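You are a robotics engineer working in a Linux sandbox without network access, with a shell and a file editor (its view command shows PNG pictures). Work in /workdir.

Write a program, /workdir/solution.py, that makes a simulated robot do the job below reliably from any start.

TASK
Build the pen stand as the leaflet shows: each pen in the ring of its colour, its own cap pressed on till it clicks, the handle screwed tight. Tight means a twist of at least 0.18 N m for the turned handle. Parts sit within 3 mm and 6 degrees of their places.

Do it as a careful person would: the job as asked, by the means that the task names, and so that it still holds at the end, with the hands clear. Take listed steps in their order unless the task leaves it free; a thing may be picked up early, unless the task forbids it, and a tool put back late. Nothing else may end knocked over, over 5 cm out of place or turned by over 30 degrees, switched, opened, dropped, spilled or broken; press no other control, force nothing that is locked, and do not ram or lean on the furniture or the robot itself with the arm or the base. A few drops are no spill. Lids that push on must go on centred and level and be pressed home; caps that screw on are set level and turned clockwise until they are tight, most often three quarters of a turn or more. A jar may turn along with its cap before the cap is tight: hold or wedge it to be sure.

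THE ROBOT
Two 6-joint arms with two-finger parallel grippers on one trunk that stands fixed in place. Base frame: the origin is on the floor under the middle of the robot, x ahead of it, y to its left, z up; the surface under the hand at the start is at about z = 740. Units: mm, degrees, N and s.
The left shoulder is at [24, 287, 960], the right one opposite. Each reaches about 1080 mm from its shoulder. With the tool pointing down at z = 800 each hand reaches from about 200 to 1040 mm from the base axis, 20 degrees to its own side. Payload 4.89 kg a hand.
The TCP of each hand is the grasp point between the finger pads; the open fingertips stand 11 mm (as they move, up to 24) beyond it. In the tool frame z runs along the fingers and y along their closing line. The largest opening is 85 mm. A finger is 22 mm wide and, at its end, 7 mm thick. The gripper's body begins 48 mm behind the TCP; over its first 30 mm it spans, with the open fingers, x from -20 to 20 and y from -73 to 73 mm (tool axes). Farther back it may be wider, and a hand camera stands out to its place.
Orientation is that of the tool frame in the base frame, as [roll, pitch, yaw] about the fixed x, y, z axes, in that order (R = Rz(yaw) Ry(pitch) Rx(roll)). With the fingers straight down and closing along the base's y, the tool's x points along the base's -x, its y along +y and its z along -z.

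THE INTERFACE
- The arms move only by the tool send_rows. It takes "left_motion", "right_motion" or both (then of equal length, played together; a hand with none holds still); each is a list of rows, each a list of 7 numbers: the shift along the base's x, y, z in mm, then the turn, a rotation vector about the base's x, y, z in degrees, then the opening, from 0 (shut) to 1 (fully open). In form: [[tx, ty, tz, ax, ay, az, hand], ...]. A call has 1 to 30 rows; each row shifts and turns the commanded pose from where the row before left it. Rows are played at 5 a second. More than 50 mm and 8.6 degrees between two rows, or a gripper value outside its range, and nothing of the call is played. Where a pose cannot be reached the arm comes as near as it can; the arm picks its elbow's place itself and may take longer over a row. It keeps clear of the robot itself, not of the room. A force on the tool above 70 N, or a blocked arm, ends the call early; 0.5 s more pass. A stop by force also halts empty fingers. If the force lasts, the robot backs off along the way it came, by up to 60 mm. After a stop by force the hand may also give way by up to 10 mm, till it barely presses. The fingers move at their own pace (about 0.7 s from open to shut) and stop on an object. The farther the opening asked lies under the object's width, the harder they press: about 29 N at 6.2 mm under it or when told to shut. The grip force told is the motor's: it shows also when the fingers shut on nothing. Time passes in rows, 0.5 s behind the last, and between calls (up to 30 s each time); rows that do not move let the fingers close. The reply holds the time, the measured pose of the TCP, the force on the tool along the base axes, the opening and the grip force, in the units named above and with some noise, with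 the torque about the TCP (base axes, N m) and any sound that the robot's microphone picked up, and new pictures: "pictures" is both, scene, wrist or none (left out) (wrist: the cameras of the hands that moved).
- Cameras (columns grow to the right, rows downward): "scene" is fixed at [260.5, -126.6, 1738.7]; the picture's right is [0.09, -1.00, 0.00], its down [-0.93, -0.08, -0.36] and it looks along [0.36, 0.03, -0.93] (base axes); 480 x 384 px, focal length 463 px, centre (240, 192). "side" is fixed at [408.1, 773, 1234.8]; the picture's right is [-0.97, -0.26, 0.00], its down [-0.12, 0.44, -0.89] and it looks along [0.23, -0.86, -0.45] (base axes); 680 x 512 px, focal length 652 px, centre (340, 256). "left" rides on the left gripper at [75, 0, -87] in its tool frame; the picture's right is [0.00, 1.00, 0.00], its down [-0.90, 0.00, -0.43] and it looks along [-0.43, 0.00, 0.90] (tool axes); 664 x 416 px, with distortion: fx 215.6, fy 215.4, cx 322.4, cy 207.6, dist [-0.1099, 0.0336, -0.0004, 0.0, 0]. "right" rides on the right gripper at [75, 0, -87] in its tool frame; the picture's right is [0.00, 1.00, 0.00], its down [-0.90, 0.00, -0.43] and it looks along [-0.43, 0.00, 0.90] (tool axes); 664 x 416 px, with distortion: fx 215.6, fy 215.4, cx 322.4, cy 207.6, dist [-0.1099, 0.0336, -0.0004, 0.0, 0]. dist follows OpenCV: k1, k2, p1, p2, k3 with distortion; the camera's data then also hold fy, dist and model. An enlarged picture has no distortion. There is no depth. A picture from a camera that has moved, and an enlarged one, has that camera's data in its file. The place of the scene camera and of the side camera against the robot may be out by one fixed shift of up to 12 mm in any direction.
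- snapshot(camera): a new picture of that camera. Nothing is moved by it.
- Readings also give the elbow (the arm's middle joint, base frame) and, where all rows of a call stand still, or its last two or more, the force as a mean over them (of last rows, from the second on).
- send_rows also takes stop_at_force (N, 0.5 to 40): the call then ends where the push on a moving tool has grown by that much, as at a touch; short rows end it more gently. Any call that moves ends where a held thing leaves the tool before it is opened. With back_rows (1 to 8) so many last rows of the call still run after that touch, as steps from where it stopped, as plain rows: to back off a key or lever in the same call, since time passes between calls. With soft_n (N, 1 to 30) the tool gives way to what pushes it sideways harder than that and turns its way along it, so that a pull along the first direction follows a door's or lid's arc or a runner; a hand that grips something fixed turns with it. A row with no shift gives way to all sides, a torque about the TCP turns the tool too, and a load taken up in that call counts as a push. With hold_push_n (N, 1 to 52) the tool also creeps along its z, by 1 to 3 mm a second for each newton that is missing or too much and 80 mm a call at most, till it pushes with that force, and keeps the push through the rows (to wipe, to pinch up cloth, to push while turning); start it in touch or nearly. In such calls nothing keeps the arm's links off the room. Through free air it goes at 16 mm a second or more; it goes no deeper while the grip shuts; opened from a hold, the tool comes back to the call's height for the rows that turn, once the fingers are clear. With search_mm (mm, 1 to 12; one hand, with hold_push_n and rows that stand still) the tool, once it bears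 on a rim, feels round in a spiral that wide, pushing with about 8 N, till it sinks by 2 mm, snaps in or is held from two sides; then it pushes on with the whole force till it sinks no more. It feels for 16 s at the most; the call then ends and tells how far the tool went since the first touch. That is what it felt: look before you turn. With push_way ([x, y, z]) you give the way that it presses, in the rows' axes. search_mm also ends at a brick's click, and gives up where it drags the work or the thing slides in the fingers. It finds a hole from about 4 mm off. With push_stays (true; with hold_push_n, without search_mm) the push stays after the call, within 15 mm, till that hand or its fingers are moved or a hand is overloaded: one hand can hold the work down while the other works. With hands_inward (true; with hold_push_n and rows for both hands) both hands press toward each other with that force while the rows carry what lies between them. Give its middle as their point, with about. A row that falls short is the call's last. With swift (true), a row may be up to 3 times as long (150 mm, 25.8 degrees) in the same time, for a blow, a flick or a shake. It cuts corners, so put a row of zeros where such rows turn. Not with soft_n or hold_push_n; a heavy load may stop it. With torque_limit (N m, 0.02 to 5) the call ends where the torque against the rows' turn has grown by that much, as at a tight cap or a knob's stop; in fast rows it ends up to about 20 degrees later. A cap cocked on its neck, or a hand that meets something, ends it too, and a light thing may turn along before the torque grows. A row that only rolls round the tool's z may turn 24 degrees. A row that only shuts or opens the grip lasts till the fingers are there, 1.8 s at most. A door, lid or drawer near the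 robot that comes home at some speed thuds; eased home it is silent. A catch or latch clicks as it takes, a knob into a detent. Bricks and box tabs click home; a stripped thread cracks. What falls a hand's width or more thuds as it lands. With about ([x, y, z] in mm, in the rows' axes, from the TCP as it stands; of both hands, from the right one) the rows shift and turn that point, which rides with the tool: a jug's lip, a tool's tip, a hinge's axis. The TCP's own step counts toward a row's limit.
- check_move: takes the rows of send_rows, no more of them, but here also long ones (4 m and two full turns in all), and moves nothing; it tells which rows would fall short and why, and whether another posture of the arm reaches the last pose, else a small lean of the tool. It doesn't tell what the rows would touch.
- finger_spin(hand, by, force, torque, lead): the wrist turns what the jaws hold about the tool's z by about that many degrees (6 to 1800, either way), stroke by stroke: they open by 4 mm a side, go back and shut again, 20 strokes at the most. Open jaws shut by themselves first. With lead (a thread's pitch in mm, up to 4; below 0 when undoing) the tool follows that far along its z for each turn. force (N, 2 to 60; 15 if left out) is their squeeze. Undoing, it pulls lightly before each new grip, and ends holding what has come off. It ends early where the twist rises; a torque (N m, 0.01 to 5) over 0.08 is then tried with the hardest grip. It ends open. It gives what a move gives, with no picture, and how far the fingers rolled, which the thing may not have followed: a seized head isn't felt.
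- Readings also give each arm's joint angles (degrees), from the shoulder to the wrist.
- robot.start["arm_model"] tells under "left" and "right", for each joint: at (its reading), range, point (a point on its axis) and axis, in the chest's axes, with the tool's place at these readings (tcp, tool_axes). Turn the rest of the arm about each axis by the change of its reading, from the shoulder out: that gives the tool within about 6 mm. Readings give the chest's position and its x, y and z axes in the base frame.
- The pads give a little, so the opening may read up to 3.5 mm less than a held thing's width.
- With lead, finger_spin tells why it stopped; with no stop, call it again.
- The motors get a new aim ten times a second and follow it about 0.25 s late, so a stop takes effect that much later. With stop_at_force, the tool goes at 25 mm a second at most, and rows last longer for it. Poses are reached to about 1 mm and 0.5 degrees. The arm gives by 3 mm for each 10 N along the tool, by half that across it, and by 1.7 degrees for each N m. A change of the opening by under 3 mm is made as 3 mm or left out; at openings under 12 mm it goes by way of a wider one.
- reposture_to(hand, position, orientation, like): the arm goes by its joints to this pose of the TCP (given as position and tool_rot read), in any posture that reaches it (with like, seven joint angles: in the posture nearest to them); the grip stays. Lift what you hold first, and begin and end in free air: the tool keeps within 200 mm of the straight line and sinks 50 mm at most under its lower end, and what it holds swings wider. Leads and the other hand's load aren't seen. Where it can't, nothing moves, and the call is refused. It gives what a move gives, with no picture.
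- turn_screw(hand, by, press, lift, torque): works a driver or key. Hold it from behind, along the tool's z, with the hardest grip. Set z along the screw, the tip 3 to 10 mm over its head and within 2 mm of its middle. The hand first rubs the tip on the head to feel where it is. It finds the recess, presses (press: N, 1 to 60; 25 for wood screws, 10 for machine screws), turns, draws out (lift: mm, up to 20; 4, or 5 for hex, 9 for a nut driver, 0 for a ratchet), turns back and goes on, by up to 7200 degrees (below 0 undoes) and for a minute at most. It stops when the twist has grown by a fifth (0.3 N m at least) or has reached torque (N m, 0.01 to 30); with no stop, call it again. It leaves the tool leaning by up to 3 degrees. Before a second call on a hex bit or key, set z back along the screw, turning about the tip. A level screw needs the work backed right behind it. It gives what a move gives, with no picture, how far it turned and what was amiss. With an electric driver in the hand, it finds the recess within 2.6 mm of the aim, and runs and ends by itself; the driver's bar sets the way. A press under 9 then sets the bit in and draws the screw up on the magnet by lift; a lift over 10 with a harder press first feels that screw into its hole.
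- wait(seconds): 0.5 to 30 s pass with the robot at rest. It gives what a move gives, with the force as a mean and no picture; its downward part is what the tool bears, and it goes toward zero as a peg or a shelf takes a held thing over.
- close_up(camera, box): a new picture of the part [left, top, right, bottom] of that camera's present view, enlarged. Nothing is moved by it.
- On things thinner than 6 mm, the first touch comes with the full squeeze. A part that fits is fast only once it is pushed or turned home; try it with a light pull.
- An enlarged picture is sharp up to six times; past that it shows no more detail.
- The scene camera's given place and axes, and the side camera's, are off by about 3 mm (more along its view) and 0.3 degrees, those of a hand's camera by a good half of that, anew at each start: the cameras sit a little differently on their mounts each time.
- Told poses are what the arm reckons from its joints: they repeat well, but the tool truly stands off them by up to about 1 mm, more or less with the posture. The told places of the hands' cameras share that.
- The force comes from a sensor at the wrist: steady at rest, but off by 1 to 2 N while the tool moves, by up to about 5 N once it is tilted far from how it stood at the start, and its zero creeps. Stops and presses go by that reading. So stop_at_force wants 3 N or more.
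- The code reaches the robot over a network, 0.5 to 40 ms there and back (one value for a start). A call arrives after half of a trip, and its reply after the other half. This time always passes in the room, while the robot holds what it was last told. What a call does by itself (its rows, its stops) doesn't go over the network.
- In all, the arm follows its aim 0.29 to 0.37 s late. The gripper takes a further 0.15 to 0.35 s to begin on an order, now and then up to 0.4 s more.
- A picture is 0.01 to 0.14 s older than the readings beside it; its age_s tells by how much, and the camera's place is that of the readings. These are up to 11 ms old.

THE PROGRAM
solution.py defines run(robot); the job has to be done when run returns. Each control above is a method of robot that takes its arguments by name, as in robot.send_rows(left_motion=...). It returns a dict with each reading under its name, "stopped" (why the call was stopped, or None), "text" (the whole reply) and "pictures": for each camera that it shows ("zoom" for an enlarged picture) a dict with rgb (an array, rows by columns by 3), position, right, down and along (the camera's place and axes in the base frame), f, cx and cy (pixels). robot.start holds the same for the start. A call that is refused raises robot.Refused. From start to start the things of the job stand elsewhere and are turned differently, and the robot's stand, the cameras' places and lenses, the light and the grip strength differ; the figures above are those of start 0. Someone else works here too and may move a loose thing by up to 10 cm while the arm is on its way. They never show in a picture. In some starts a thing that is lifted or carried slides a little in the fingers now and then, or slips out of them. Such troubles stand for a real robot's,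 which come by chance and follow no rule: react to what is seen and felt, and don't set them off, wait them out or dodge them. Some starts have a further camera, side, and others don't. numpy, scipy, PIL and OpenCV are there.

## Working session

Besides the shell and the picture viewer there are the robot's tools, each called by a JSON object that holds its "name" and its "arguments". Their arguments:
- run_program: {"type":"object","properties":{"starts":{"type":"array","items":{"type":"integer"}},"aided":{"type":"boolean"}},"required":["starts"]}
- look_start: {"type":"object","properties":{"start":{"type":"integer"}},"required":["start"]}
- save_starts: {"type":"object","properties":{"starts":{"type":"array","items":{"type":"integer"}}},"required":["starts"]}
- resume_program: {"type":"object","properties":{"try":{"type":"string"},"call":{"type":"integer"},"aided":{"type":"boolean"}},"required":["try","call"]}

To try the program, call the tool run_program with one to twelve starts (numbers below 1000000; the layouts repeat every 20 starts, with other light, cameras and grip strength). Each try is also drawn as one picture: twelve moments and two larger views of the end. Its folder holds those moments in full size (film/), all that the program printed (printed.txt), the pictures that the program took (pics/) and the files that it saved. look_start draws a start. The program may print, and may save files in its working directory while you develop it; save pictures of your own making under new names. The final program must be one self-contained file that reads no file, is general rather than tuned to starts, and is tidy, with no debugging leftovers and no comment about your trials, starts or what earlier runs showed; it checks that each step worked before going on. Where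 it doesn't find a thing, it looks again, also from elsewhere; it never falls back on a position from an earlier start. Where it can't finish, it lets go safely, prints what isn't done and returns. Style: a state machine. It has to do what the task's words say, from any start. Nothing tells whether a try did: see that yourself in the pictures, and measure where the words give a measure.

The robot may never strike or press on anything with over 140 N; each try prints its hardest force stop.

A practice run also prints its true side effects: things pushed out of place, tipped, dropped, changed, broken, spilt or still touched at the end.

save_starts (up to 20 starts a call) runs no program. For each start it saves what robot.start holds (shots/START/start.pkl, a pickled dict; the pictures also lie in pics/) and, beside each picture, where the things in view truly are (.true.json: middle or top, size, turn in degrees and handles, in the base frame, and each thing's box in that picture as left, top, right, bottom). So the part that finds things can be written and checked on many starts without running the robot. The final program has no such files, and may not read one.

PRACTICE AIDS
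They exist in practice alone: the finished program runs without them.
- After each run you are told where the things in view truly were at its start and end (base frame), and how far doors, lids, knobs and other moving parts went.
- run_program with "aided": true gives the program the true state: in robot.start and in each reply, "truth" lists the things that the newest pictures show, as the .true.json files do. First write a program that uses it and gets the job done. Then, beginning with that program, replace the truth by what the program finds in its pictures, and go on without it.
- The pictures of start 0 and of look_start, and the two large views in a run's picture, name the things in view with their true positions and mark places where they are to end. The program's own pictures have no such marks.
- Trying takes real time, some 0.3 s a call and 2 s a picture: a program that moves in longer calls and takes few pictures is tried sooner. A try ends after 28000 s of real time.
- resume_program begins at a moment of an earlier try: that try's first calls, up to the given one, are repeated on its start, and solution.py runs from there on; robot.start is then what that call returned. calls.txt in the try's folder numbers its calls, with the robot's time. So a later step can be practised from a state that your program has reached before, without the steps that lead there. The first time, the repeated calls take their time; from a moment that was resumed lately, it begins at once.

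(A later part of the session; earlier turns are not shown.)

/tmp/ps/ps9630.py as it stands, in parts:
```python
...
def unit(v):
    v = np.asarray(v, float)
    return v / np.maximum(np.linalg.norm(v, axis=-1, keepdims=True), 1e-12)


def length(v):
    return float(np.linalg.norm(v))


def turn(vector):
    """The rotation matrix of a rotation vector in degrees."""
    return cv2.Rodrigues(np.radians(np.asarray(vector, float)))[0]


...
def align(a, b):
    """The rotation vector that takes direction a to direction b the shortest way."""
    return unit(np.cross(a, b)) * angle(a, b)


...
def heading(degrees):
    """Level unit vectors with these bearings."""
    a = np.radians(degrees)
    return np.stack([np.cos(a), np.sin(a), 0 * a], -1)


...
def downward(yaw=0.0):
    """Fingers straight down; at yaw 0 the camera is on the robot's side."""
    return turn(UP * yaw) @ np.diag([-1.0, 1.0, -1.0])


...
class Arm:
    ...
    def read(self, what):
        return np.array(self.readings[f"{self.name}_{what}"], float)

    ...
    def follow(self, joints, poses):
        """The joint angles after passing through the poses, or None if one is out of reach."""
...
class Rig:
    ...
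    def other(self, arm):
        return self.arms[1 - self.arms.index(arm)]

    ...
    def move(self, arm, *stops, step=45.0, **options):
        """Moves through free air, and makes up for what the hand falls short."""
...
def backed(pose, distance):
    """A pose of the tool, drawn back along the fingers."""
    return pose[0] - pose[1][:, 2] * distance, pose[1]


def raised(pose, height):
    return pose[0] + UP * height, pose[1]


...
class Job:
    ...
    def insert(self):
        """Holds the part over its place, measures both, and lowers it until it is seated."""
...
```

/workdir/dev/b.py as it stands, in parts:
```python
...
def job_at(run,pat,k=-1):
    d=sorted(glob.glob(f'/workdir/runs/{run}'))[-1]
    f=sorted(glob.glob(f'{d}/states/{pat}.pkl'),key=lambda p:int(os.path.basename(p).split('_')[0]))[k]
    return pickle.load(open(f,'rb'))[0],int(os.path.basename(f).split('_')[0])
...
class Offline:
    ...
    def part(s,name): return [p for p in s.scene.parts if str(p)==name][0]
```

{"name": "run_program", "arguments": {"starts": [224,225,226,227,228,229], "aided": true}}

```text
start 224: the program ran to its end; ended at 819 s after 485 calls; force stops 0; side effects: none; picture: runs/034_start224/film.png
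truly, at the start (base frame, mm): wooden sleeve middle [659.0, 89.0, 771.0], turned 85.0 degrees; clear guide disc middle [665.0, 379.0, 761.0], turned 1.0 degrees; red paint pen middle [495.0, 239.0, 812.0], turned -90.0 degrees; orange paint pen middle [675.0, 215.0, 812.0], turned -90.0 degrees; yellow paint pen middle [495.0, 380.0, 812.0], turned -90.0 degrees; green paint pen middle [620.0, 215.0, 812.0], turned -90.0 degrees; blue paint pen middle [495.0, 286.0, 812.0], turned -90.0 degrees; purple paint pen middle [495.0, 192.0, 812.0], turned -90.0 degrees; pink paint pen middle [495.0, 333.0, 812.0], turned -90.0 degrees; red pen cap middle [465.0, -184.0, 759.0], turned -160.0 degrees; orange pen cap middle [674.0, -240.0, 759.0], turned 12.0 degrees; yellow pen cap middle [611.0, -32.0, 759.0], turned 9.0 degrees; green pen cap middle [465.0, -270.0, 756.0], turned -158.0 degrees; blue pen cap middle [637.0, -227.0, 759.0], turned -14.0 degrees; purple pen cap middle [658.0, -77.0, 759.0], turned -30.0 degrees; pink pen cap middle [435.0, -146.0, 748.0], turned 175.0 degrees
truly, at the end (base frame, mm): wooden sleeve middle [550.0, 80.0, 795.0], turned 84.0 degrees; clear guide disc middle [588.0, 309.0, 761.0], turned 76.0 degrees; red paint pen middle [495.0, 239.0, 812.0], turned -90.0 degrees; orange paint pen middle [675.0, 215.0, 812.0], turned -90.0 degrees; yellow paint pen middle [495.0, 380.0, 812.0], turned -90.0 degrees; green paint pen middle [620.0, 215.0, 812.0], turned -95.0 degrees; blue paint pen middle [495.0, 286.0, 812.0], turned -80.0 degrees; purple paint pen middle [495.0, 192.0, 812.0], turned -90.0 degrees; pink paint pen middle [495.0, 333.0, 812.0], turned -90.0 degrees; red pen cap middle [465.0, -184.0, 759.0], turned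 -160.0 degrees; orange pen cap middle [674.0, -240.0, 759.0], turned 12.0 degrees; yellow pen cap middle [611.0, -32.0, 759.0], turned 8.0 degrees; green pen cap middle [465.0, -270.0, 756.0], turned -158.0 degrees; blue pen cap middle [637.0, -227.0, 759.0], turned -14.0 degrees; purple pen cap middle [658.0, -77.0, 759.0], turned -30.0 degrees; pink pen cap middle [420.0, -132.0, 748.0], turned 175.0 degrees
the sleeve is in its place
insert: the left arm was stopped: injected drop
choose: the disc is nowhere to be seen
choose: the disc is nowhere to be seen
choose: the disc is nowhere to be seen
choose: the disc is nowhere to be seen
choose: the disc is nowhere to be seen
choose: the disc is nowhere to be seen
choose: the disc is nowhere to be seen
choose: the disc is nowhere to be seen
choose: the disc is nowhere to be seen
not done: disc, red pen, orange pen, yellow pen, green pen, blue pen, purple pen, pink pen, red cap, orange cap, yellow cap, green cap, blue cap, purple cap, pink cap, handle

start 225: the program ran to its end; ended at 1666 s after 847 calls; force stops 0; side effects: none; picture: runs/034_start225/film.png
truly, at the start (base frame, mm): wooden sleeve middle [689.0, 253.0, 771.0], turned -37.0 degrees; clear guide disc middle [782.0, 384.0, 761.0], turned -81.0 degrees; red paint pen middle [595.0, 239.0, 812.0], turned -90.0 degrees; orange paint pen middle [775.0, 215.0, 812.0], turned -90.0 degrees; yellow paint pen middle [595.0, 380.0, 812.0], turned -90.0 degrees; green paint pen middle [720.0, 215.0, 812.0], turned -90.0 degrees; blue paint pen middle [595.0, 286.0, 812.0], turned -90.0 degrees; purple paint pen middle [595.0, 192.0, 812.0], turned -90.0 degrees; pink paint pen middle [595.0, 333.0, 812.0], turned -90.0 degrees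; red pen cap middle [542.0, 55.0, 755.0], turned 61.0 degrees; orange pen cap middle [757.0, 46.0, 759.0], turned 54.0 degrees; yellow pen cap middle [725.0, -19.0, 759.0], turned 80.0 degrees; green pen cap middle [502.0, -283.0, 748.0], turned 45.0 degrees; blue pen cap middle [606.0, -63.0, 759.0], turned -89.0 degrees; purple pen cap middle [732.0, -214.0, 759.0], turned 177.0 degrees; pink pen cap middle [818.0, -181.0, 748.0], turned -178.0 degrees
truly, at the end (base frame, mm): wooden sleeve middle [650.0, 80.0, 795.0], turned -17.0 degrees; clear guide disc middle [650.0, 80.0, 825.0], turned -91.0 degrees; red paint pen middle [600.0, 80.0, 824.0], turned -32.0 degrees; orange paint pen middle [619.0, 41.0, 824.0], turned -116.0 degrees; yellow paint pen middle [660.0, 30.0, 824.0], turned -52.0 degrees; green paint pen middle [695.0, 57.0, 824.0], turned -81.0 degrees; blue paint pen middle [695.0, 100.0, 824.0], turned 29.0 degrees; purple paint pen middle [663.0, 128.0, 824.0], turned -141.0 degrees; pink paint pen middle [619.0, 120.0, 824.0], turned -169.0 degrees; red pen cap middle [600.0, 80.0, 872.0], turned -165.0 degrees; orange pen cap middle [619.0, 41.0, 872.0], turned 169.0 degrees; yellow pen cap middle [660.0, 30.0, 872.0], turned 177.0 degrees; green pen cap middle [695.0, 57.0, 872.0], turned -37.0 degrees; blue pen cap middle [695.0, 100.0, 872.0], turned 175.0 degrees; purple pen cap middle [663.0, 128.0, 872.0], turned -2.0 degrees; pink pen cap middle [620.0, 120.0, 872.0], turned -172.0 degrees
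the sleeve is in its place
insert: the left arm was stopped: injected drop
the disc is in its place
the red pen is in its place
insert: the left arm was stopped: injected drop
the orange pen is in its place
the yellow pen is in its place
the green pen is in its place
the blue pen is in its place
the purple pen is in its place
insert: the left arm was stopped: injected drop
the pink pen is in its place
the red cap is in its place
the orange cap is in its place
insert: the left arm was stopped: injected drop
the yellow cap is in its place
hand_over: the right arm was stopped: injected drop
the green cap is in its place
hand_over: the right arm was stopped: stopped in row 11 (right hand): the held thing left the tool; the commanded pose is now the measured one
the blue cap is in its place
hand_over: the right arm was stopped: stopped in row 7 (right hand): the held thing left the tool; the commanded pose is now the measured one
the purple cap is in its place
the pink cap is in its place
the handle is in its place
the pen stand is built

start 226: the program ran to its end; ended at 1428 s after 816 calls; force stops 0; side effects: none; picture: runs/034_start226/film.png
truly, at the start (base frame, mm): wooden sleeve middle [475.0, -288.0, 771.0], turned -175.0 degrees; clear guide disc middle [707.0, 244.0, 761.0], turned -150.0 degrees; red paint pen middle [495.0, 89.0, 812.0], turned -90.0 degrees; orange paint pen middle [675.0, 65.0, 812.0], turned -90.0 degrees; yellow paint pen middle [495.0, 230.0, 812.0], turned -90.0 degrees; green paint pen middle [620.0, 65.0, 812.0], turned -90.0 degrees; blue paint pen middle [495.0, 136.0, 812.0], turned -90.0 degrees; purple paint pen middle [495.0, 42.0, 812.0], turned -90.0 degrees; pink paint pen middle [495.0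, 183.0, 812.0], turned -90.0 degrees; red pen cap middle [656.0, -161.0, 759.0], turned 134.0 degrees; orange pen cap middle [613.0, -169.0, 759.0], turned -73.0 degrees; yellow pen cap middle [600.0, -337.0, 759.0], turned -36.0 degrees; green pen cap middle [434.0, -438.0, 748.0], turned -46.0 degrees; blue pen cap middle [664.0, -205.0, 759.0], turned 87.0 degrees; purple pen cap middle [680.0, -315.0, 759.0], turned 46.0 degrees; pink pen cap middle [540.0, -249.0, 759.0], turned 19.0 degrees
truly, at the end (base frame, mm): wooden sleeve middle [551.0, -70.0, 795.0], turned -116.0 degrees; clear guide disc middle [550.0, -70.0, 825.0], turned -141.0 degrees; red paint pen middle [501.0, -70.0, 824.0], turned -40.0 degrees; orange paint pen middle [519.0, -109.0, 824.0], turned -171.0 degrees; yellow paint pen middle [562.0, -119.0, 824.0], turned -50.0 degrees; green paint pen middle [596.0, -91.0, 824.0], turned -90.0 degrees; blue paint pen middle [596.0, -48.0, 824.0], turned 30.0 degrees; purple paint pen middle [562.0, -22.0, 824.0], turned -140.0 degrees; pink paint pen middle [520.0, -31.0, 824.0], turned -60.0 degrees; red pen cap middle [501.0, -70.0, 872.0], turned 71.0 degrees; orange pen cap middle [519.0, -109.0, 872.0], turned 172.0 degrees; yellow pen cap middle [562.0, -119.0, 872.0], turned -179.0 degrees; green pen cap middle [596.0, -91.0, 872.0], turned 34.0 degrees; blue pen cap middle [596.0, -48.0, 872.0], turned 138.0 degrees; purple pen cap middle [562.0, -22.0, 872.0], turned 180.0 degrees; pink pen cap middle [520.0, -31.0, 872.0], turned -159.0 degrees
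insert: the right arm was stopped: injected drop
hand_over: the right arm was stopped: stopped in row 16 (right hand): the held thing left the tool; the commanded pose is now the measured one
the sleeve is in its place
the disc is in its place
insert: the left arm was stopped: injected drop
the red pen is in its place
the orange pen is in its place
the yellow pen is in its place
pick: the left arm was stopped: injected drop
the green pen is in its place
the blue pen is in its place
the purple pen is in its place
the pink pen is in its place
hand_over: the right arm was stopped: injected drop
the red cap is in its place
the orange cap is in its place
the yellow cap is in its place
insert: the left arm was stopped: injected drop
the green cap is in its place
hand_over: the right arm was stopped: injected drop
the blue cap is in its place
the purple cap is in its place
the pink cap is in its place
inspect: the right hand did not get to [ 433. -376.  832.]
recover: the right hand did not get to [ 393. -326.  885.]
recover: the right hand did not get to [ 393. -326.  885.]
recover: the right hand did not get to [ 393. -326.  885.]
recover: the right hand did not get to [ 393. -326.  885.]
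recover: the right hand did not get to [ 393. -326.  885.]
recover: the right hand did not get to [ 393. -326.  885.]
recover: the right hand did not get to [ 393. -326.  885.]
recover: the right hand did not get to [ 393. -326.  885.]
recover: the right hand did not get to [ 393. -326.  885.]
not done: handle

start 227: the program ran to its end; ended at 1656 s after 854 calls; force stops 0; side effects: none; picture: runs/034_start227/film.png
truly, at the start (base frame, mm): wooden sleeve middle [712.0, 129.0, 771.0], turned -25.0 degrees; clear guide disc middle [654.0, 333.0, 761.0], turned 98.0 degrees; red paint pen middle [545.0, 239.0, 812.0], turned -90.0 degrees; orange paint pen middle [725.0, 215.0, 812.0], turned -90.0 degrees; yellow paint pen middle [545.0, 380.0, 812.0], turned -90.0 degrees; green paint pen middle [670.0, 215.0, 812.0], turned -90.0 degrees; blue paint pen middle [545.0, 286.0, 812.0], turned -90.0 degrees; purple paint pen middle [545.0, 192.0, 812.0], turned -90.0 degrees; pink paint pen middle [545.0, 333.0, 812.0], turned -90.0 degrees; red pen cap middle [648.0, -26.0, 759.0], turned 134.0 degrees; orange pen cap middle [694.0, -35.0, 759.0], turned 104.0 degrees; yellow pen cap middle [712.0, -91.0, 759.0], turned 81.0 degrees; green pen cap middle [507.0, -225.0, 759.0], turned 29.0 degrees; blue pen cap middle [724.0, -204.0, 759.0], turned -23.0 degrees; purple pen cap middle [669.0, -255.0, 759.0], turned 113.0 degrees; pink pen cap middle [590.0, 196.0, 759.0], turned 71.0 degrees
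truly, at the end (base frame, mm): wooden sleeve middle [601.0, 81.0, 795.0], turned -11.0 degrees; clear guide disc middle [600.0, 81.0, 825.0], turned 114.0 degrees; red paint pen middle [550.0, 83.0, 824.0], turned -31.0 degrees; orange paint pen middle [568.0, 43.0, 824.0], turned -165.0 degrees; yellow paint pen middle [610.0, 32.0, 824.0], turned -52.0 degrees; green paint pen middle [645.0, 57.0, 824.0], turned -82.0 degrees; blue paint pen middle [646.0, 101.0, 824.0], turned -21.0 degrees; purple paint pen middle [612.0, 129.0, 824.0], turned -141.0 degrees; pink paint pen middle [570.0, 121.0, 824.0], turned -157.0 degrees; red pen cap middle [550.0, 83.0, 872.0], turned 176.0 degrees; orange pen cap middle [568.0, 43.0, 872.0], turned 168.0 degrees; yellow pen cap middle [610.0, 32.0, 872.0], turned 178.0 degrees; green pen cap middle [645.0, 57.0, 872.0], turned 178.0 degrees; blue pen cap middle [646.0, 101.0, 872.0], turned 138.0 degrees; purple pen cap middle [612.0, 129.0, 872.0], turned -118.0 degrees; pink pen cap middle [570.0, 121.0, 872.0], turned -26.0 degrees
the sleeve is in its place
the disc is in its place
insert: the left arm was stopped: injected drop
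the red pen is in its place
insert: the left arm was stopped: injected drop
the orange pen is in its place
the yellow pen is in its place
insert: the left arm was stopped: injected drop
the green pen is in its place
insert: the left arm was stopped: injected drop
the blue pen is in its place
the purple pen is in its place
insert: the left arm was stopped: injected drop
the pink pen is in its place
the red cap is in its place
the orange cap is in its place
the yellow cap is in its place
the green cap is in its place
the blue cap is in its place
hand_over: the right arm was stopped: injected drop
hand_over: the left arm was stopped: injected drop
the purple cap is in its place
the pink cap is in its place
the handle is in its place
the pen stand is built

start 228: the program ran to its end; ended at 1579 s after 807 calls; force stops 0; side effects: none; picture: runs/034_start228/film.png
truly, at the start (base frame, mm): wooden sleeve middle [694.0, -331.0, 771.0], turned 84.0 degrees; clear guide disc middle [673.0, 288.0, 761.0], turned 106.0 degrees; red paint pen middle [545.0, 139.0, 812.0], turned -90.0 degrees; orange paint pen middle [725.0, 115.0, 812.0], turned -90.0 degrees; yellow paint pen middle [545.0, 280.0, 812.0], turned -90.0 degrees; green paint pen middle [670.0, 115.0, 812.0], turned -90.0 degrees; blue paint pen middle [545.0, 186.0, 812.0], turned -90.0 degrees; purple paint pen middle [545.0, 92.0, 812.0], turned -90.0 degrees; pink paint pen middle [545.0, 233.0, 812.0], turned -90.0 degrees; red pen cap middle [671.0, -189.0, 759.0], turned -102.0 degrees; orange pen cap middle [714.0, -168.0, 759.0], turned 64.0 degrees; yellow pen cap middle [672.0, -273.0, 759.0], turned 7.0 degrees; green pen cap middle [486.0, -383.0, 748.0], turned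 -113.0 degrees; blue pen cap middle [578.0, -248.0, 759.0], turned 164.0 degrees; purple pen cap middle [580.0, -143.0, 759.0], turned -83.0 degrees; pink pen cap middle [703.0, 53.0, 759.0], turned 45.0 degrees
truly, at the end (base frame, mm): wooden sleeve middle [600.0, -21.0, 795.0], turned 82.0 degrees; clear guide disc middle [600.0, -20.0, 825.0], turned 167.0 degrees; red paint pen middle [549.0, -20.0, 824.0], turned -43.0 degrees; orange paint pen middle [568.0, -59.0, 824.0], turned 117.0 degrees; yellow paint pen middle [610.0, -70.0, 824.0], turned -51.0 degrees; green paint pen middle [644.0, -43.0, 824.0], turned -128.0 degrees; blue paint pen middle [645.0, 1.0, 824.0], turned 31.0 degrees; purple paint pen middle [611.0, 29.0, 824.0], turned -90.0 degrees; pink paint pen middle [569.0, 19.0, 824.0], turned -61.0 degrees; red pen cap middle [549.0, -20.0, 872.0], turned 179.0 degrees; orange pen cap middle [568.0, -59.0, 872.0], turned -45.0 degrees; yellow pen cap middle [610.0, -70.0, 872.0], turned 179.0 degrees; green pen cap middle [644.0, -43.0, 872.0], turned -176.0 degrees; blue pen cap middle [645.0, 1.0, 872.0], turned 132.0 degrees; purple pen cap middle [611.0, 29.0, 872.0], turned -130.0 degrees; pink pen cap middle [569.0, 19.0, 872.0], turned 34.0 degrees
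the sleeve is in its place
insert: the left arm was stopped: injected drop
the disc is in its place
insert: the left arm was stopped: injected drop
the red pen is in its place
insert: the left arm was stopped: injected drop
the yellow pen is in its place
insert: the left arm was stopped: injected drop
the green pen is in its place
plan: the fingers have no room at the orange pen
the blue pen is in its place
pick: the left arm was stopped: injected drop
the purple pen is in its place
the pink pen is in its place
the orange pen is in its place
the red cap is in its place
hand_over: the right arm was stopped: injected drop
the orange cap is in its place
the yellow cap is in its place
the green cap is in its place
the blue cap is in its place
hand_over: the right arm was stopped: injected drop
the pink cap is in its place
the purple cap is in its place
the handle is in its place
the pen stand is built

start 229: the program ran to its end; ended at 1661 s after 851 calls; force stops 0; side effects: none; picture: runs/034_start229/film.png
truly, at the start (base frame, mm): wooden sleeve middle [700.0, -90.0, 771.0], turned -174.0 degrees; clear guide disc middle [675.0, 361.0, 761.0], turned 143.0 degrees; red paint pen middle [545.0, 189.0, 812.0], turned -90.0 degrees; orange paint pen middle [725.0, 165.0, 812.0], turned -90.0 degrees; yellow paint pen middle [545.0, 330.0, 812.0], turned -90.0 degrees; green paint pen middle [670.0, 165.0, 812.0], turned -90.0 degrees; blue paint pen middle [545.0, 236.0, 812.0], turned -90.0 degrees; purple paint pen middle [545.0, 142.0, 812.0], turned -90.0 degrees; pink paint pen middle [545.0, 283.0, 812.0], turned -90.0 degrees; red pen cap middle [648.0, -291.0, 759.0], turned -32.0 degrees; orange pen cap middle [703.0, 40.0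, 759.0], turned 99.0 degrees; yellow pen cap middle [567.0, -191.0, 759.0], turned 10.0 degrees; green pen cap middle [513.0, -243.0, 759.0], turned -109.0 degrees; blue pen cap middle [661.0, -160.0, 759.0], turned -149.0 degrees; purple pen cap middle [583.0, -295.0, 759.0], turned -96.0 degrees; pink pen cap middle [555.0, -82.0, 759.0], turned 25.0 degrees
truly, at the end (base frame, mm): wooden sleeve middle [600.0, 30.0, 795.0], turned -178.0 degrees; clear guide disc middle [600.0, 29.0, 825.0], turned 165.0 degrees; red paint pen middle [550.0, 31.0, 824.0], turned -33.0 degrees; orange paint pen middle [567.0, -8.0, 824.0], turned -172.0 degrees; yellow paint pen middle [609.0, -20.0, 824.0], turned -39.0 degrees; green paint pen middle [644.0, 6.0, 824.0], turned 110.0 degrees; blue paint pen middle [645.0, 49.0, 824.0], turned 15.0 degrees; purple paint pen middle [613.0, 79.0, 824.0], turned -142.0 degrees; pink paint pen middle [570.0, 70.0, 824.0], turned -61.0 degrees; red pen cap middle [550.0, 31.0, 872.0], turned 180.0 degrees; orange pen cap middle [567.0, -8.0, 872.0], turned -13.0 degrees; yellow pen cap middle [609.0, -20.0, 872.0], turned 176.0 degrees; green pen cap middle [644.0, 6.0, 872.0], turned 134.0 degrees; blue pen cap middle [645.0, 49.0, 872.0], turned 136.0 degrees; purple pen cap middle [613.0, 79.0, 872.0], turned 149.0 degrees; pink pen cap middle [570.0, 70.0, 872.0], turned -64.0 degrees
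the sleeve is in its place
the disc is in its place
the red pen is in its place
insert: the left arm was stopped: injected drop
the orange pen is in its place
pick: the left arm was stopped: injected drop
the yellow pen is in its place
insert: the left arm was stopped: injected drop
the green pen is in its place
insert: the left arm was stopped: injected drop
the blue pen is in its place
the purple pen is in its place
insert: the left arm was stopped: injected drop
the pink pen is in its place
the red cap is in its place
the orange cap is in its place
the yellow cap is in its place
pick: the right arm was stopped: injected drop
the green cap is in its place
the blue cap is in its place
insert: the left arm was stopped: injected drop
insert: the left arm was stopped: injected drop
the pink cap is in its place
the purple cap is in its place
the handle is in its place
the pen stand is built
```

```bash
cd /workdir && tail -42 runs/034_start226/dev.txt | cut -c1-220; echo; sed -n 1,40p runs/034_start224/dev.txt | cut -c1-200 | tail -28
```

```text
  REACH out of reach, approached as far as the arm can: row 1 (row 1: the arm would meet the robot's body; short by 6.0 mm and 4.0 degrees)
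  REACH out of reach, approached as far as the arm can: row 1 (row 1: the arm would meet the robot's body; short by 10.0 mm and 7.0 degrees)
  TROUBLE the right hand did not get to [ 433. -376.  832.]
recover handle #785 t1400 r1015
  REACH out of reach, approached as far as the arm can: row 1 (row 1: the arm would meet the robot's body; short by 11.0 mm and 0.0 degrees)
  REACH out of reach, approached as far as the arm can: row 1 (row 1: the arm would meet the robot's body; short by 11.0 mm and 0.0 degrees)
  TROUBLE the right hand did not get to [ 393. -326.  885.]
recover handle #788 t1403 r1016
  REACH out of reach, approached as far as the arm can: row 1 (row 1: the arm would meet the robot's body; short by 11.0 mm and 0.0 degrees)
  REACH out of reach, approached as far as the arm can: row 1 (row 1: the arm would meet the robot's body; short by 14.0 mm and 0.0 degrees)
  TROUBLE the right hand did not get to [ 393. -326.  885.]
recover handle #791 t1406 r1017
  REACH out of reach, approached as far as the arm can: row 1 (row 1: the arm would meet the robot's body; short by 11.0 mm and 0.0 degrees)
  REACH out of reach, approached as far as the arm can: row 1 (row 1: the arm would meet the robot's body; short by 15.0 mm and 0.0 degrees)
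  TROUBLE the right hand did not get to [ 393. -326.  885.]
recover handle #794 t1408 r1018
  REACH out of reach, approached as far as the arm can: row 1 (row 1: the arm would meet the robot's body; short by 11.0 mm and 0.0 degrees)
  REACH out of reach, approached as far as the arm can: row 1 (row 1: the arm would meet the robot's body; short by 15.0 mm and 0.0 degrees)
  TROUBLE the right hand did not get to [ 393. -326.  885.]
recover handle #797 t1411 r1019
  REACH out of reach, approached as far as the arm can: row 1 (row 1: the arm would meet the robot's body; short by 11.0 mm and 0.0 degrees)
  REACH out of reach, approached as far as the arm can: row 1 (row 1: the arm would meet the robot's body; short by 15.0 mm and 0.0 degrees)
  TROUBLE the right hand did not get to [ 393. -326.  885.]
recover handle #800 t1413 r1020
  REACH out of reach, approached as far as the arm can: row 1 (row 1: the arm would meet the robot's body; short by 11.0 mm and 0.0 degrees)
  REACH out of reach, approached as far as the arm can: row 1 (row 1: the arm would meet the robot's body; short by 15.0 mm and 0.0 degrees)
  TROUBLE the right hand did not get to [ 393. -326.  885.]
recover handle #803 t1416 r1021
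  REACH out of reach, approached as far as the arm can: row 1 (row 1: the arm would meet the robot's body; short by 11.0 mm and 0.0 degrees)
  REACH out of reach, approached as far as the arm can: row 1 (row 1: the arm would meet the robot's body; short by 11.0 mm and 0.0 degrees)
  TROUBLE the right hand did not get to [ 393. -326.  885.]
recover handle #806 t1419 r1022
  REACH out of reach, approached as far as the arm can: row 1 (row 1: the arm would meet the robot's body; short by 11.0 mm and 0.0 degrees)
  REACH out of reach, approached as far as the arm can: row 1 (row 1: the arm would meet the robot's body; short by 11.0 mm and 0.0 degrees)
  TROUBLE the right hand did not get to [ 393. -326.  885.]
recover handle #809 t1421 r1023
  REACH out of reach, approached as far as the arm can: row 1 (row 1: the arm would meet the robot's body; short by 11.0 mm and 0.0 degrees)
  REACH out of reach, approached as far as the arm can: row 1 (row 1: the arm would meet the robot's body; short by 11.0 mm and 0.0 degrees)
  TROUBLE the right hand did not get to [ 393. -326.  885.]
give_up handle #812 t1424 r1024
  REACH out of reach, approached as far as the arm can: row 1 (row 1: the arm would meet the robot's body; short by 11.0 mm and 0.0 degrees)
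  REACH out of reach, approached as far as the arm can: row 1 (row 1: the arm would meet the robot's body; short by 15.0 mm and 0.0 degrees)

  study True 2 err [0.5,0.1,0.1] 0deg 
pick sleeve #72 t132 r112
  shift [0.2,-0.2,0.0] cost 0.0 open 35.5 tilt 0
insert sleeve #78 t144 r117
  load True q0.90 d [0.3,-0.3,-0.4] 0deg before err [0.7,0.5,1.0] 0deg after err [0.3,0.2,1.4] 0deg 
  feel True [-0.1,-0.0,10.5] F [0.4,-0.1,1.6]
verify sleeve #88 t162 r128
inspect disc #91 t163 r129
  study True 2 err [0.5,-0.1,0.6] 0deg mark 0.5 
pick disc #96 t173 r134
  shift [0.2,-0.1,0.0] cost 0.0 open 39.3 tilt 0
insert disc #101 t181 r138
  DROP disc [28.7,74.1,154.2]
  TROUBLE the left arm was stopped: injected drop
recover disc #103 t185 r141
survey  #107 t191 r142
  update missing disc |
  update missing disc |
  TROUBLE the disc is nowhere to be seen
recover disc #149 t252 r203
survey  #149 t252 r203
  update missing disc |
  update missing disc |
  TROUBLE the disc is nowhere to be seen
recover disc #191 t322 r253
survey  #191 t322 r253
  update missing disc |
  update missing disc |
```

```bash
cd /workdir && cat dev/b.py dev/wrap.py
```

```text
"""dev: loads the program's source files as one module"""
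import glob,json,pickle,sys,os
_src=''.join(open(f).read() for f in sorted(glob.glob('/workdir/src/*.py')))
os.makedirs('/tmp/ps',exist_ok=True); _fn='/tmp/ps/ps%d.py'%os.getpid(); open(_fn,'w').write(_src)
exec(compile(_src,_fn,'exec'))
def shot_truth(S):
    T={}
    for f in glob.glob(f'/workdir/shots/{S}/pics/*.true.json'):
        j=json.load(open(f)); L=j if isinstance(j,list) else j.get('things',j)
        for t in L: T[t['name']]=t
    return T
def mont(ims,cols,out='/workdir/v/a.png',w=None,h=None,tags=None):
    w=w or max(i.shape[1] for i in ims); h=h or int(max(i.shape[0]*w/i.shape[1] for i in ims)); o=[]
    for k,i in enumerate(ims):
        if i.ndim==2: i=np.dstack([i]*3)
        if i.dtype!=np.uint8: i=np.uint8(np.clip(i*255.,0,255))
        sc=min(w/i.shape[1],h/i.shape[0]); j=cv2.resize(i,None,fx=sc,fy=sc,interpolation=cv2.INTER_AREA if sc<1 else cv2.INTER_LINEAR)[:h,:w]
        c=np.zeros((h,w,3),np.uint8); c[:j.shape[0],:j.shape[1]]=j
        if tags: cv2.putText(c,str(tags[k]),(4,14),0,.45,(255,255,255),1)
        o.append(c)
    o+=[o[0]*0]*(-len(o)%cols)
    cv2.imwrite(out,np.vstack([np.hstack(o[i:i+cols]) for i in range(0,len(o),cols)])[:,:,::-1])
np.set_printoptions(precision=2,suppress=True,linewidth=170)
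def load(run):
    if not os.path.isdir(run): run=sorted(glob.glob(f'/workdir/runs/{run}'))[-1]
    L=pickle.load(open(run+'/log.pkl','rb'))
    for e in L: e['pic']['rgb']=cv2.imdecode(e['pic']['rgb'],-1)
    return L
def calibrated(run):
    """loads a survey run with calibrated cameras"""
    L=load(run); eyes={n:Eye() for n in ('left','right','scene')}
    for e in L: e['v']=View(e['pic'],eyes[e['cam']])
    _,B=spot_base(L[0]['v'],775); B,ph=B.centre,B.phase; out={}
    for n in ('left','right'):
        vs=[e['v'] for e in L if e['tag']=='cal' and e['cam']==n]
        out[n]=Base(B,ph).fitted(vs,calibrate=True); names,eyes[n].gains=name_rings(np.median([out[n].ring_colours(v) for v in vs],0))
    mid=(out['left'].centre+out['right'].centre)/2
    for n in out: eyes[n].offset=mid-out[n].centre
    for e in L:
        e['v'].correct(); c=e['cam']; st=e['state']
        if c!='scene':
            r,p,y=st[c+'_tool_rot']; e['v'].leave_out_hand(np.array(st[c+'_position'])+eyes[c].offset,turn(UP*y)@turn(Y*p)@turn(X*r),st[c+'_grip_width'])
    return L,eyes,Base(mid,(out['left'].phase+out['right'].phase)/2),out

def paint(v,extra=('brown',)):
    im=np.zeros(v.rgb.shape,np.float32)+v.rgb.mean(-1,keepdims=True)*.25
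    pal=dict(RING_RGB,brown=(200,200,200),wood=(90,80,40),white=(0,200,200))
    for c in (*COLOURS,*extra):
        m=v.mask(c)[...,None]; im=im*(1-m)+m*np.minimum(np.array(pal[c])*1.27,255)
    return im.astype(np.uint8)
def rect(v,o,ex,ey,xr,yr,s=4,grid=10,lab=20):
    xs=np.arange(xr[0]*s,xr[1]*s)/s; ys=np.arange(yr[1]*s,yr[0]*s,-1)/s
    P=np.array(o,float)+xs[None,:,None]*np.array(ex,float)+ys[:,None,None]*np.array(ey,float)
    im=sample(v.rgb,v.project(P)).copy()
    if grid:
        o2=im.copy()
        for x in range(int(np.ceil(xr[0]/grid))*grid,xr[1],grid): cv2.line(o2,(int((x-xr[0])*s),0),(int((x-xr[0])*s),len(ys)),(255,255,255),1)
        for y in range(int(np.ceil(yr[0]/grid))*grid,yr[1],grid): cv2.line(o2,(0,int((yr[1]-y)*s)),(len(xs),int((yr[1]-y)*s)),(255,255,255),1)
        im=cv2.addWeighted(im,.8,o2,.2,0)
        for x in range(int(np.ceil(xr[0]/lab))*lab,xr[1],lab): cv2.putText(im,str(x),(int((x-xr[0])*s)+1,10),0,.35,(0,0,255),1)
        for y in range(int(np.ceil(yr[0]/lab))*lab,yr[1],lab): cv2.putText(im,str(y),(0,int((yr[1]-y)*s)-1),0,.35,(0,0,255),1)
    return im
def stack(ims,out='/workdir/v/a.png'):
    w=max(i.shape[1] for i in ims); cv2.imwrite(out,np.vstack([np.pad(i,((0,3),(0,w-i.shape[1]),(0,0))) for i in ims])[:,:,::-1])

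def true_part(t):
    n=t['name']; sh=CAP if 'cap' in n else PEN if 'pen' in n else DISC if 'disc' in n else SLEEVE
    p=Part(sh,n.split()[0] if sh in(CAP,PEN) else 'brown'); k=np.radians(t.get('tilt',0))
    a=heading(t['yaw']+90.)*np.sin(k)-UP*np.cos(k)
    return p.at(np.array(t['centre'])-(a*2.5 if sh is DISC else 0),a)
def draw(v,parts,im=None,col=(0,255,255)):
    im=v.rgb.copy() if im is None else im
    for p in parts:
        P,_=p.outline(v)
        for u in v.project(P): cv2.circle(im,(int(round(u[0]*8)),int(round(u[1]*8))),6,col,-1,cv2.LINE_AA,3)
    return im

def surveyed(run):
    """loads a run with its calibration"""
    if not os.path.isdir(run): run=sorted(glob.glob(f'/workdir/runs/{run}'))[-1]
    L=load(run); st=pickle.load(open(run+'/state.pkl','rb')); eyes={n:Eye() for n in ('left','right','scene')}
    for n,d in st['eyes'].items(): vars(eyes[n]).update(d)
    for e in L:
        c=e['cam']; s=e['state']; e['v']=View(e['pic'],eyes[c]); e['pose']={}
        for h in('left','right'):
            r,p,y=s[h+'_tool_rot']; e['pose'][h]=np.array(s[h+'_position'])+eyes[h].offset,turn(UP*y)@turn(Y*p)@turn(X*r)
        if c!='scene': e['v'].leave_out_hand(*e['pose'][c],s[c+'_grip_width'])
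    sc=Scene(Base(**st['base'])); sc.ring_names=st['names']
    return L,sc,int(run.split('start')[-1]),st
SURVEYS=sorted(glob.glob('/workdir/runs/01[67]_start*'))
Shape.__reduce__=lambda s:s.name.upper()
def job_at(run,pat,k=-1):
    d=sorted(glob.glob(f'/workdir/runs/{run}'))[-1]
    f=sorted(glob.glob(f'{d}/states/{pat}.pkl'),key=lambda p:int(os.path.basename(p).split('_')[0]))[k]
    return pickle.load(open(f,'rb'))[0],int(os.path.basename(f).split('_')[0])
def view_of(j,e):
    j.rig.readings.update(e['state']); a=[a for a in j.rig.arms if a.name==e['cam']][0]
    v=a.view(e['pic']); o=j.rig.other(a); v.leave_out_hand(*o.pose,o.width); v.n=e['n']; return v
def true_of(e,p):
    for t in e['truth'].values():
        if any(k in t['name'] for k in('pen','disc','sleeve')) and str(true_part(t))==str(p): return true_part(t)
def dots(v,p,covers=(),im=None,reach=2):
    im=v.rgb.copy() if im is None else im; pts,nr,scl,out=p.edges(v,reach,covers)
    for q,o in zip(v.project(pts),out): cv2.circle(im,tuple(np.int32(q)),2,(0,255,0) if abs(o)<1 else (255,0,0),-1)
    return im

class Offline:
    """pictures of a self-contained run, with calibrated cameras"""
    def __init__(s,run):
        s.d=f'/workdir/runs/{run}/pics'; s.eyes={'left':Eye(),'right':Eye()}
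        ns=sorted(int(os.path.basename(f)[:3]) for f in glob.glob(s.d+'/*_zoom.png'))
        first=[View(s.pic(n),Eye()) for n in (2,3)]
        ph=max((spot_base(v,776.) for v in first),key=lambda r:r[0])[1].phase; bases=[]
        for name,grp in (('left',ns[:6]),('right',ns[6:12])):
            vs=[s.view(n,name,85) for n in grp]
            B=spot_base(vs[0],776.)[1]; c2,p2=B.centre,B.phase; b=Base(c2,ph+wrap(p2-ph,RING_STEP)).fitted(vs,calibrate=True); bases.append(b)
            names,s.eyes[name].gains=name_rings(np.median([b.ring_colours(v) for v in vs],0))
        s.scene=Scene(Base(np.mean([b.centre for b in bases],0),bases[0].phase)); s.scene.ring_names=names
        for n,b in zip(s.eyes,bases): s.eyes[n].offset=s.scene.base.centre-b.centre
    def pic(s,n):
        f=glob.glob(f'{s.d}/{n:03d}_*.png')[0]; p=json.load(open(f[:-3]+'json')); p['rgb']=cv2.imread(f)[:,:,::-1].copy(); return p
    def pose(s,n,name):
        p=s.pic(n); R=frame(p['along'],p['right'])@frame([-.4328,0,.9015],[0,1,0]).T
        return np.array(p['position'])-R@[75,0,-87]+s.eyes[name].offset,R
    def view(s,n,name,width):
        v=View(s.pic(n),s.eyes[name]); v.leave_out_hand(*s.pose(n,name),width); v.n=n; return v
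    def part(s,name): return [p for p in s.scene.parts if str(p)==name][0]
"""dev: records pictures and calls"""
import pickle,time,json
class Spy:
    def __init__(s,robot):
        s.r=robot; s.start=robot.start; s.Refused=robot.Refused; s.pics=[]; s.n=0; s.f=open('dev.txt','w'); s.tr=open('trace.txt','w'); s.tag=''; s.truth={}; s.state={}; s.t0=time.time()
        s._take(robot.start)
    def log(s,*a): print(*a,file=s.f,flush=True)
    def _take(s,r):
        for t in r.get('truth') or []: s.truth[t['name']]=t
        s.state.update({k:v for k,v in r.items() if k not in('pictures','text','truth')})
    def __getattr__(s,name):
        fn=getattr(s.r,name)
        def call(**k):
            r=fn(**k); s.n+=1; s._take(r)
            if name not in('snapshot','close_up'):
                import numpy as np
                f=lambda v:str(np.round(np.asarray(v,float),1).tolist()).replace(' ','')
                h='left' if 'left_motion' in k else 'right' if 'right_motion' in k else k.get('hand','left'); m=k.get(h+'_motion')
                t=r.get('text','')
                print(s.n,'t%.1f'%r['t'],name[:4],h[0],*([len(m),f(np.sum(m,0)[:3]),'o%.1f'%(m[-1][6]*85)] if m else []),{a:b for a,b in k.items() if 'motion' not in a and a!='hand'} or '','->',f(r[h+'_position']),'F',f(r[h+'_force']),'w',r[h+'_grip_width'],str(r.get('stopped') or '')[:70],t[t.index('heard'):].split('\n')[0] if 'heard' in t else '',file=s.tr,flush=True)
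            for c,p in (r.get('pictures') or {}).items():
                import cv2
                q=dict(p); q['rgb']=cv2.imencode('.png',p['rgb'],[cv2.IMWRITE_PNG_COMPRESSION,1])[1]
                s.pics.append(dict(n=s.n,cam=k.get('camera',c),pic=q,tag=s.tag,truth=dict(s.truth),state=dict(s.state)))
            return r
        return call
    def save(s): pickle.dump(s.pics,open('log.pkl','wb'))
```

```bash
cd /workdir && grep -n "inspect handle" -B3 -A6 runs/034_start226/dev.txt | cut -c1-230; awk '$1>=776 && $1<=790' runs/034_start226/trace.txt | cut -c1-200; ls runs/034_start226/states | sort -n | tail -14; grep -l "robot's body" runs/*/dev.txt; grep -h "REACH" runs/0[23]*/dev.txt | sed 's/[0-9.]\+/N/g' | sort | uniq -c | sort -rn | head
```

```text
3-calibrate None #3 t0 r3
4-survey  #29 t41 r23
5-  update missing |
6:inspect handle SHIFT #52 t69 r105
7-  study True 2  
8-pick handle SHIFT #56 t103 r114
9-  shift [-0.6,0.2,0.0] cost 0.1 open 27.8 tilt 2
10-set_aside handle SHIFT #61 t112 r118
11-  feel True [1.3,-0.2,3.9] F [0.0,0.3,0.2]
12-inspect pink cap SHIFT #65 t122 r141
--
264-press pink cap #773 t1386 r1005
265-  HEARD  snap
266-verify pink cap #777 t1392 r1009
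267:inspect handle #780 t1393 r1012
268-  REACH out of reach, approached as far as the arm can: row 1 (row 1: the arm would meet the robot's body; short by 6.0 mm and 4.0 degrees)
269-  REACH out of reach, approached as far as the arm can: row 1 (row 1: the arm would meet the robot's body; short by 10.0 mm and 7.0 degrees)
270-  TROUBLE the right hand did not get to [ 433. -376.  832.]
271-recover handle #785 t1400 r1015
272-  REACH out of reach, approached as far as the arm can: row 1 (row 1: the arm would meet the robot's body; short by 11.0 mm and 0.0 degrees)
273-  REACH out of reach, approached as far as the arm can: row 1 (row 1: the arm would meet the robot's body; short by 11.0 mm and 0.0 degrees)
776 t1391.0 send l 4 [-0.8,-0.3,38.0] o26.7  -> [515.2,-31.8,928.5] F [1.2,0.3,-0.5] w 27.3  
777 t1392.0 send l 2 [1.7,0.2,7.0] o26.7  -> [517.0,-31.0,935.0] F [0.8,0.4,-0.1] w 27.3  
778 t1393.3 send l 3 [0.0,0.0,50.0] o26.7  -> [516.9,-31.2,985.6] F [0.9,-0.5,0.2] w 27.3  
781 t1396.1 send l 7 [22.2,240.7,5.5] o26.7  -> [539.3,209.2,990.8] F [1.2,-0.1,-0.4] w 27.3  
782 t1398.7 send r 7 [-125.8,24.2,-145.0] o85.0  -> [412.3,-327.8,847.0] F [0.1,-0.5,0.6] w 85.1  
784 t1399.6 send r 6 [20.0,-47.6,-15.3] o85.0  -> [414.0,-331.5,845.8] F [0.7,0.3,0.8] w 85.1  
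785 t1400.4 send r 6 [18.3,-43.9,-14.1] o85.0  -> [413.8,-331.3,846.0] F [0.4,0.2,1.1] w 85.1  
786 t1401.4 send r 2 [0.0,0.0,0.0] o85.0  -> [413.8,-331.4,845.9] F [0.4,-0.1,0.8] w 85.1  
787 t1402.2 send r 5 [-21.2,5.4,39.3] o85.0  -> [413.8,-331.4,845.9] F [0.4,-0.4,1.1] w 85.1  
788 t1403.0 send r 5 [-21.2,5.4,39.3] o85.0  -> [413.8,-331.4,846.0] F [0.6,0.2,0.5] w 85.1  
789 t1404.0 send r 2 [0.0,0.0,0.0] o85.0  -> [413.8,-331.3,845.9] F [0.3,-0.4,0.8] w 85.1  
790 t1404.8 send r 5 [-21.2,5.4,39.3] o85.0  -> [413.8,-331.3,846.0] F [0.4,-0.2,0.9] w 85.1  
751_pick.pkl
756_hand_over.pkl
766_insert.pkl
777_verify.pkl
780_choose.pkl
785_recover.pkl
788_recover.pkl
791_recover.pkl
794_recover.pkl
797_recover.pkl
800_recover.pkl
803_recover.pkl
806_recover.pkl
809_recover.pkl
runs/028_start32/dev.txt
runs/034_start226/dev.txt
     23   REACH out of reach, approached as far as the arm can: row N (row N: the arm would meet the robot's body; short by N mm and N degrees)
      1   REACH out of reach, approached as far as the arm can: row N (row N: joint N at its end (N is at the shoulder); short by N mm and N degrees)
```

View /workdir/runs/034_start226/film.png

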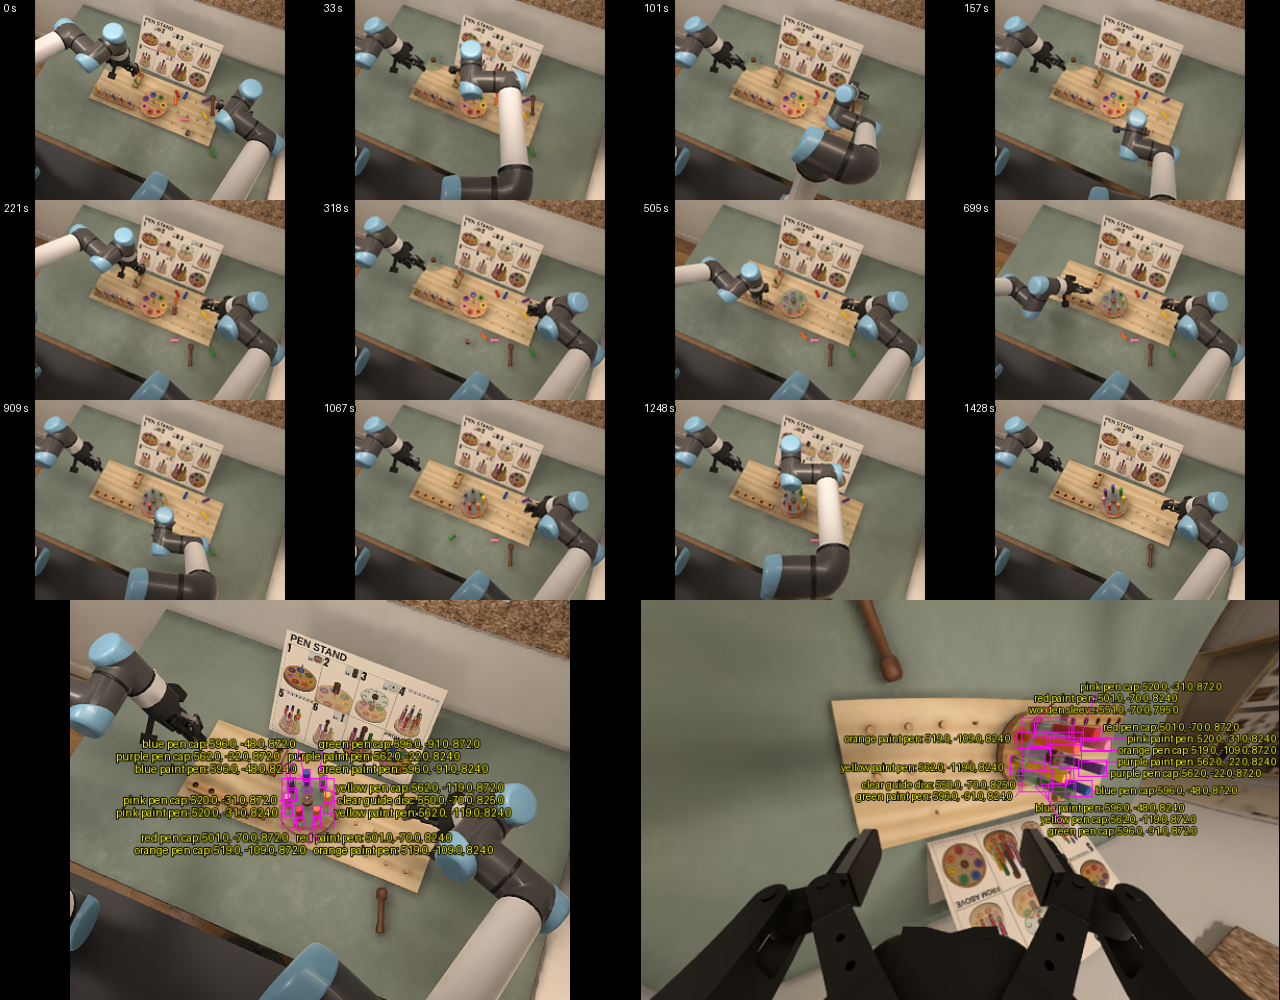

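```bash
cd /workdir/dev && grep -n "REACH" -B2 -A3 ../runs/028_start32/dev.txt | cut -c1-200; cat > t41.py <<'E'
from b import *
j,n=job_at('034_start226','785_recover')
a=j.rig.arms[1]
print(a.read('joint angles'),a.read('elbow'),a.place,a.axes)
m=a.model
print(m['range'],m['at'],m['point'],m['axis'],m['tcp'])
def lines(joints):
    model, axes, shift, lines = a.model, np.eye(3), np.zeros(3), []
    for jn in a.JOINTS:
        axis, point = axes @ model["axis"][jn], axes @ model["point"][jn] + shift
        step = turn(axis * (joints[jn] - model["at"][jn]))
        axes, shift = step @ axes, step @ (shift - point) + point
        lines.append(point+a.readings['chest position'])
    return np.array(lines)
print(lines(a.read('joint angles')))
for p in (backed(a.pose,45),raised(a.pose,45),(np.array([433,-376,832.]),a.axes)):
    q=a.follow(a.read('joint angles'),[p]); print(q); print(lines(q)[2:])
print(j.part.centre,j.part.axis,j.scene.base.centre)
E
python t41.py; grep -rn "check_move" --include=*.py . | head -5; grep -rl "check_move" ../runs/*/calls.txt | head
```

```text
67-  study True 2 err [-0.1,0.4,-0.4] 179deg 
68-pick red pen #206 t346 r303
69:  REACH out of reach, approached as far as the arm can: row 16 (row 16: the arm would meet the robot's body; short by 3.0 mm and 3.0 degrees)
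70-  shift [0.2,0.5,0.0] cost 0.3 open 28.0 tilt 0
71-  feel False [1.1,0.2,3.4] F [-0.7,-0.5,1.1]
72-hand_over red pen #212 t358 r309
[ -3.9   3.9   0.  159.1 191.7  95.   -5. ] [  89.2 -414.9 1384. ] [ 414.26 -331.36  845.82] [[-0.88  0.03  0.47]
 [-0.03  0.99 -0.12]
 [-0.47 -0.12 -0.87]]
[[-170.  170.]
 [ -95.  112.]
 [   0.    0.]
 [   2.  164.]
 [ -66.  273.]
 [-170.  170.]
 [-175.  175.]] [-16.75   1.37   0.   109.64 111.04  89.99 -16.9 ] [[  60.  -420.     0. ]
 [  99.8 -287.9    0. ]
 [  99.8 -287.9    0. ]
 [  71.8 -416.2  424.9]
 [ 422.2 -521.7  284.3]
 [ 458.8 -400.1  284.3]
 [ 554.6 -428.9  184.4]] [[ 0.    0.    1.  ]
 [ 0.29  0.96  0.  ]
 [ 0.    0.    0.  ]
 [ 0.29  0.96  0.  ]
 [-0.29 -0.96  0.  ]
 [-0.96  0.29 -0.  ]
 [ 0.    0.   -1.  ]] [ 554.7 -428.8   42.3]
[[  60.1  -420.1   959.9 ]
 [  69.52 -282.46  959.9 ]
 [  89.46 -415.04 1383.94]
 [ 203.76 -422.9  1009.03]
 [ 212.4  -296.21 1009.04]
 [ 347.01 -314.1   969.71]]
[ -2.94 -12.79   0.   158.89 174.68  95.45  -4.2 ]
[[ -33.46 -408.25 1374.37]
 [ 184.85 -419.53 1048.96]
 [ 191.37 -292.71 1048.97]
 [ 326.11 -309.13 1009.44]]
[ -4.   -10.55   0.   156.15 174.26  94.95  -5.13]
[[ -17.   -407.67 1377.73]
 [ 203.92 -423.16 1054.26]
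 [ 212.77 -296.48 1054.27]
 [ 347.34 -314.5  1014.86]]
[-14.14   9.28   0.   159.34 197.68  90.05 -14.02]
[[ 128.34 -430.02 1379.36]
 [ 203.24 -448.96  995.03]
 [ 234.26 -325.82  995.04]
 [ 366.07 -359.09  956.23]]
[ 379.98 -341.96  752.9 ] [-0.95 -0.31 -0.04] [548.61 -70.4  776.29]
```

```bash
cd /workdir && cat > solution.py <<'E'
import sys; sys.path.insert(0,'/workdir/dev')
from b import *
def run(robot):
    rig=Rig(robot); rng=np.random.default_rng(1); out=[]
    for arm in rig.arms:
        rig.move(arm,(np.array([560,280*arm.side,990.]),turn(-X*arm.side*25)@downward()))
    shown=0
    while len(out)<500:
        arm=rig.arms[len(out)%2]
        target=np.array([rng.uniform(230,520),arm.side*rng.uniform(-150,600),750])
        way=unit(UP+rng.uniform(0,1.0)*heading(rng.uniform(0,360)))
        axes=turn(align(-UP,-way))@downward(rng.uniform(-165,165)); place=target+way*rng.uniform(0,220)
        if length(place-rig.other(arm).place)<330: continue
        try: poses,_=arm.way(arm.pose,(place,axes),arm.read('joint angles'),45.)
        except Trouble: continue
        rows=arm.rows([(place,axes)])
        if len(rows)>30: continue
        q=arm.read('joint angles'); qs=[]
        for p in poses: q=arm.follow(q,[p]); qs.append(q)
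        r=robot.check_move(**{arm.name+'_motion':rows})
        out.append((arm.name,poses,qs,r['text']))
        if shown<2 and 'short' in r['text'] or len(out)==1: print({k:(v if k=='text' else '') for k,v in r.items()}); shown+=1
    pickle.dump(out,open('probe.pkl','wb'))
E
```

```text
(no output)
```

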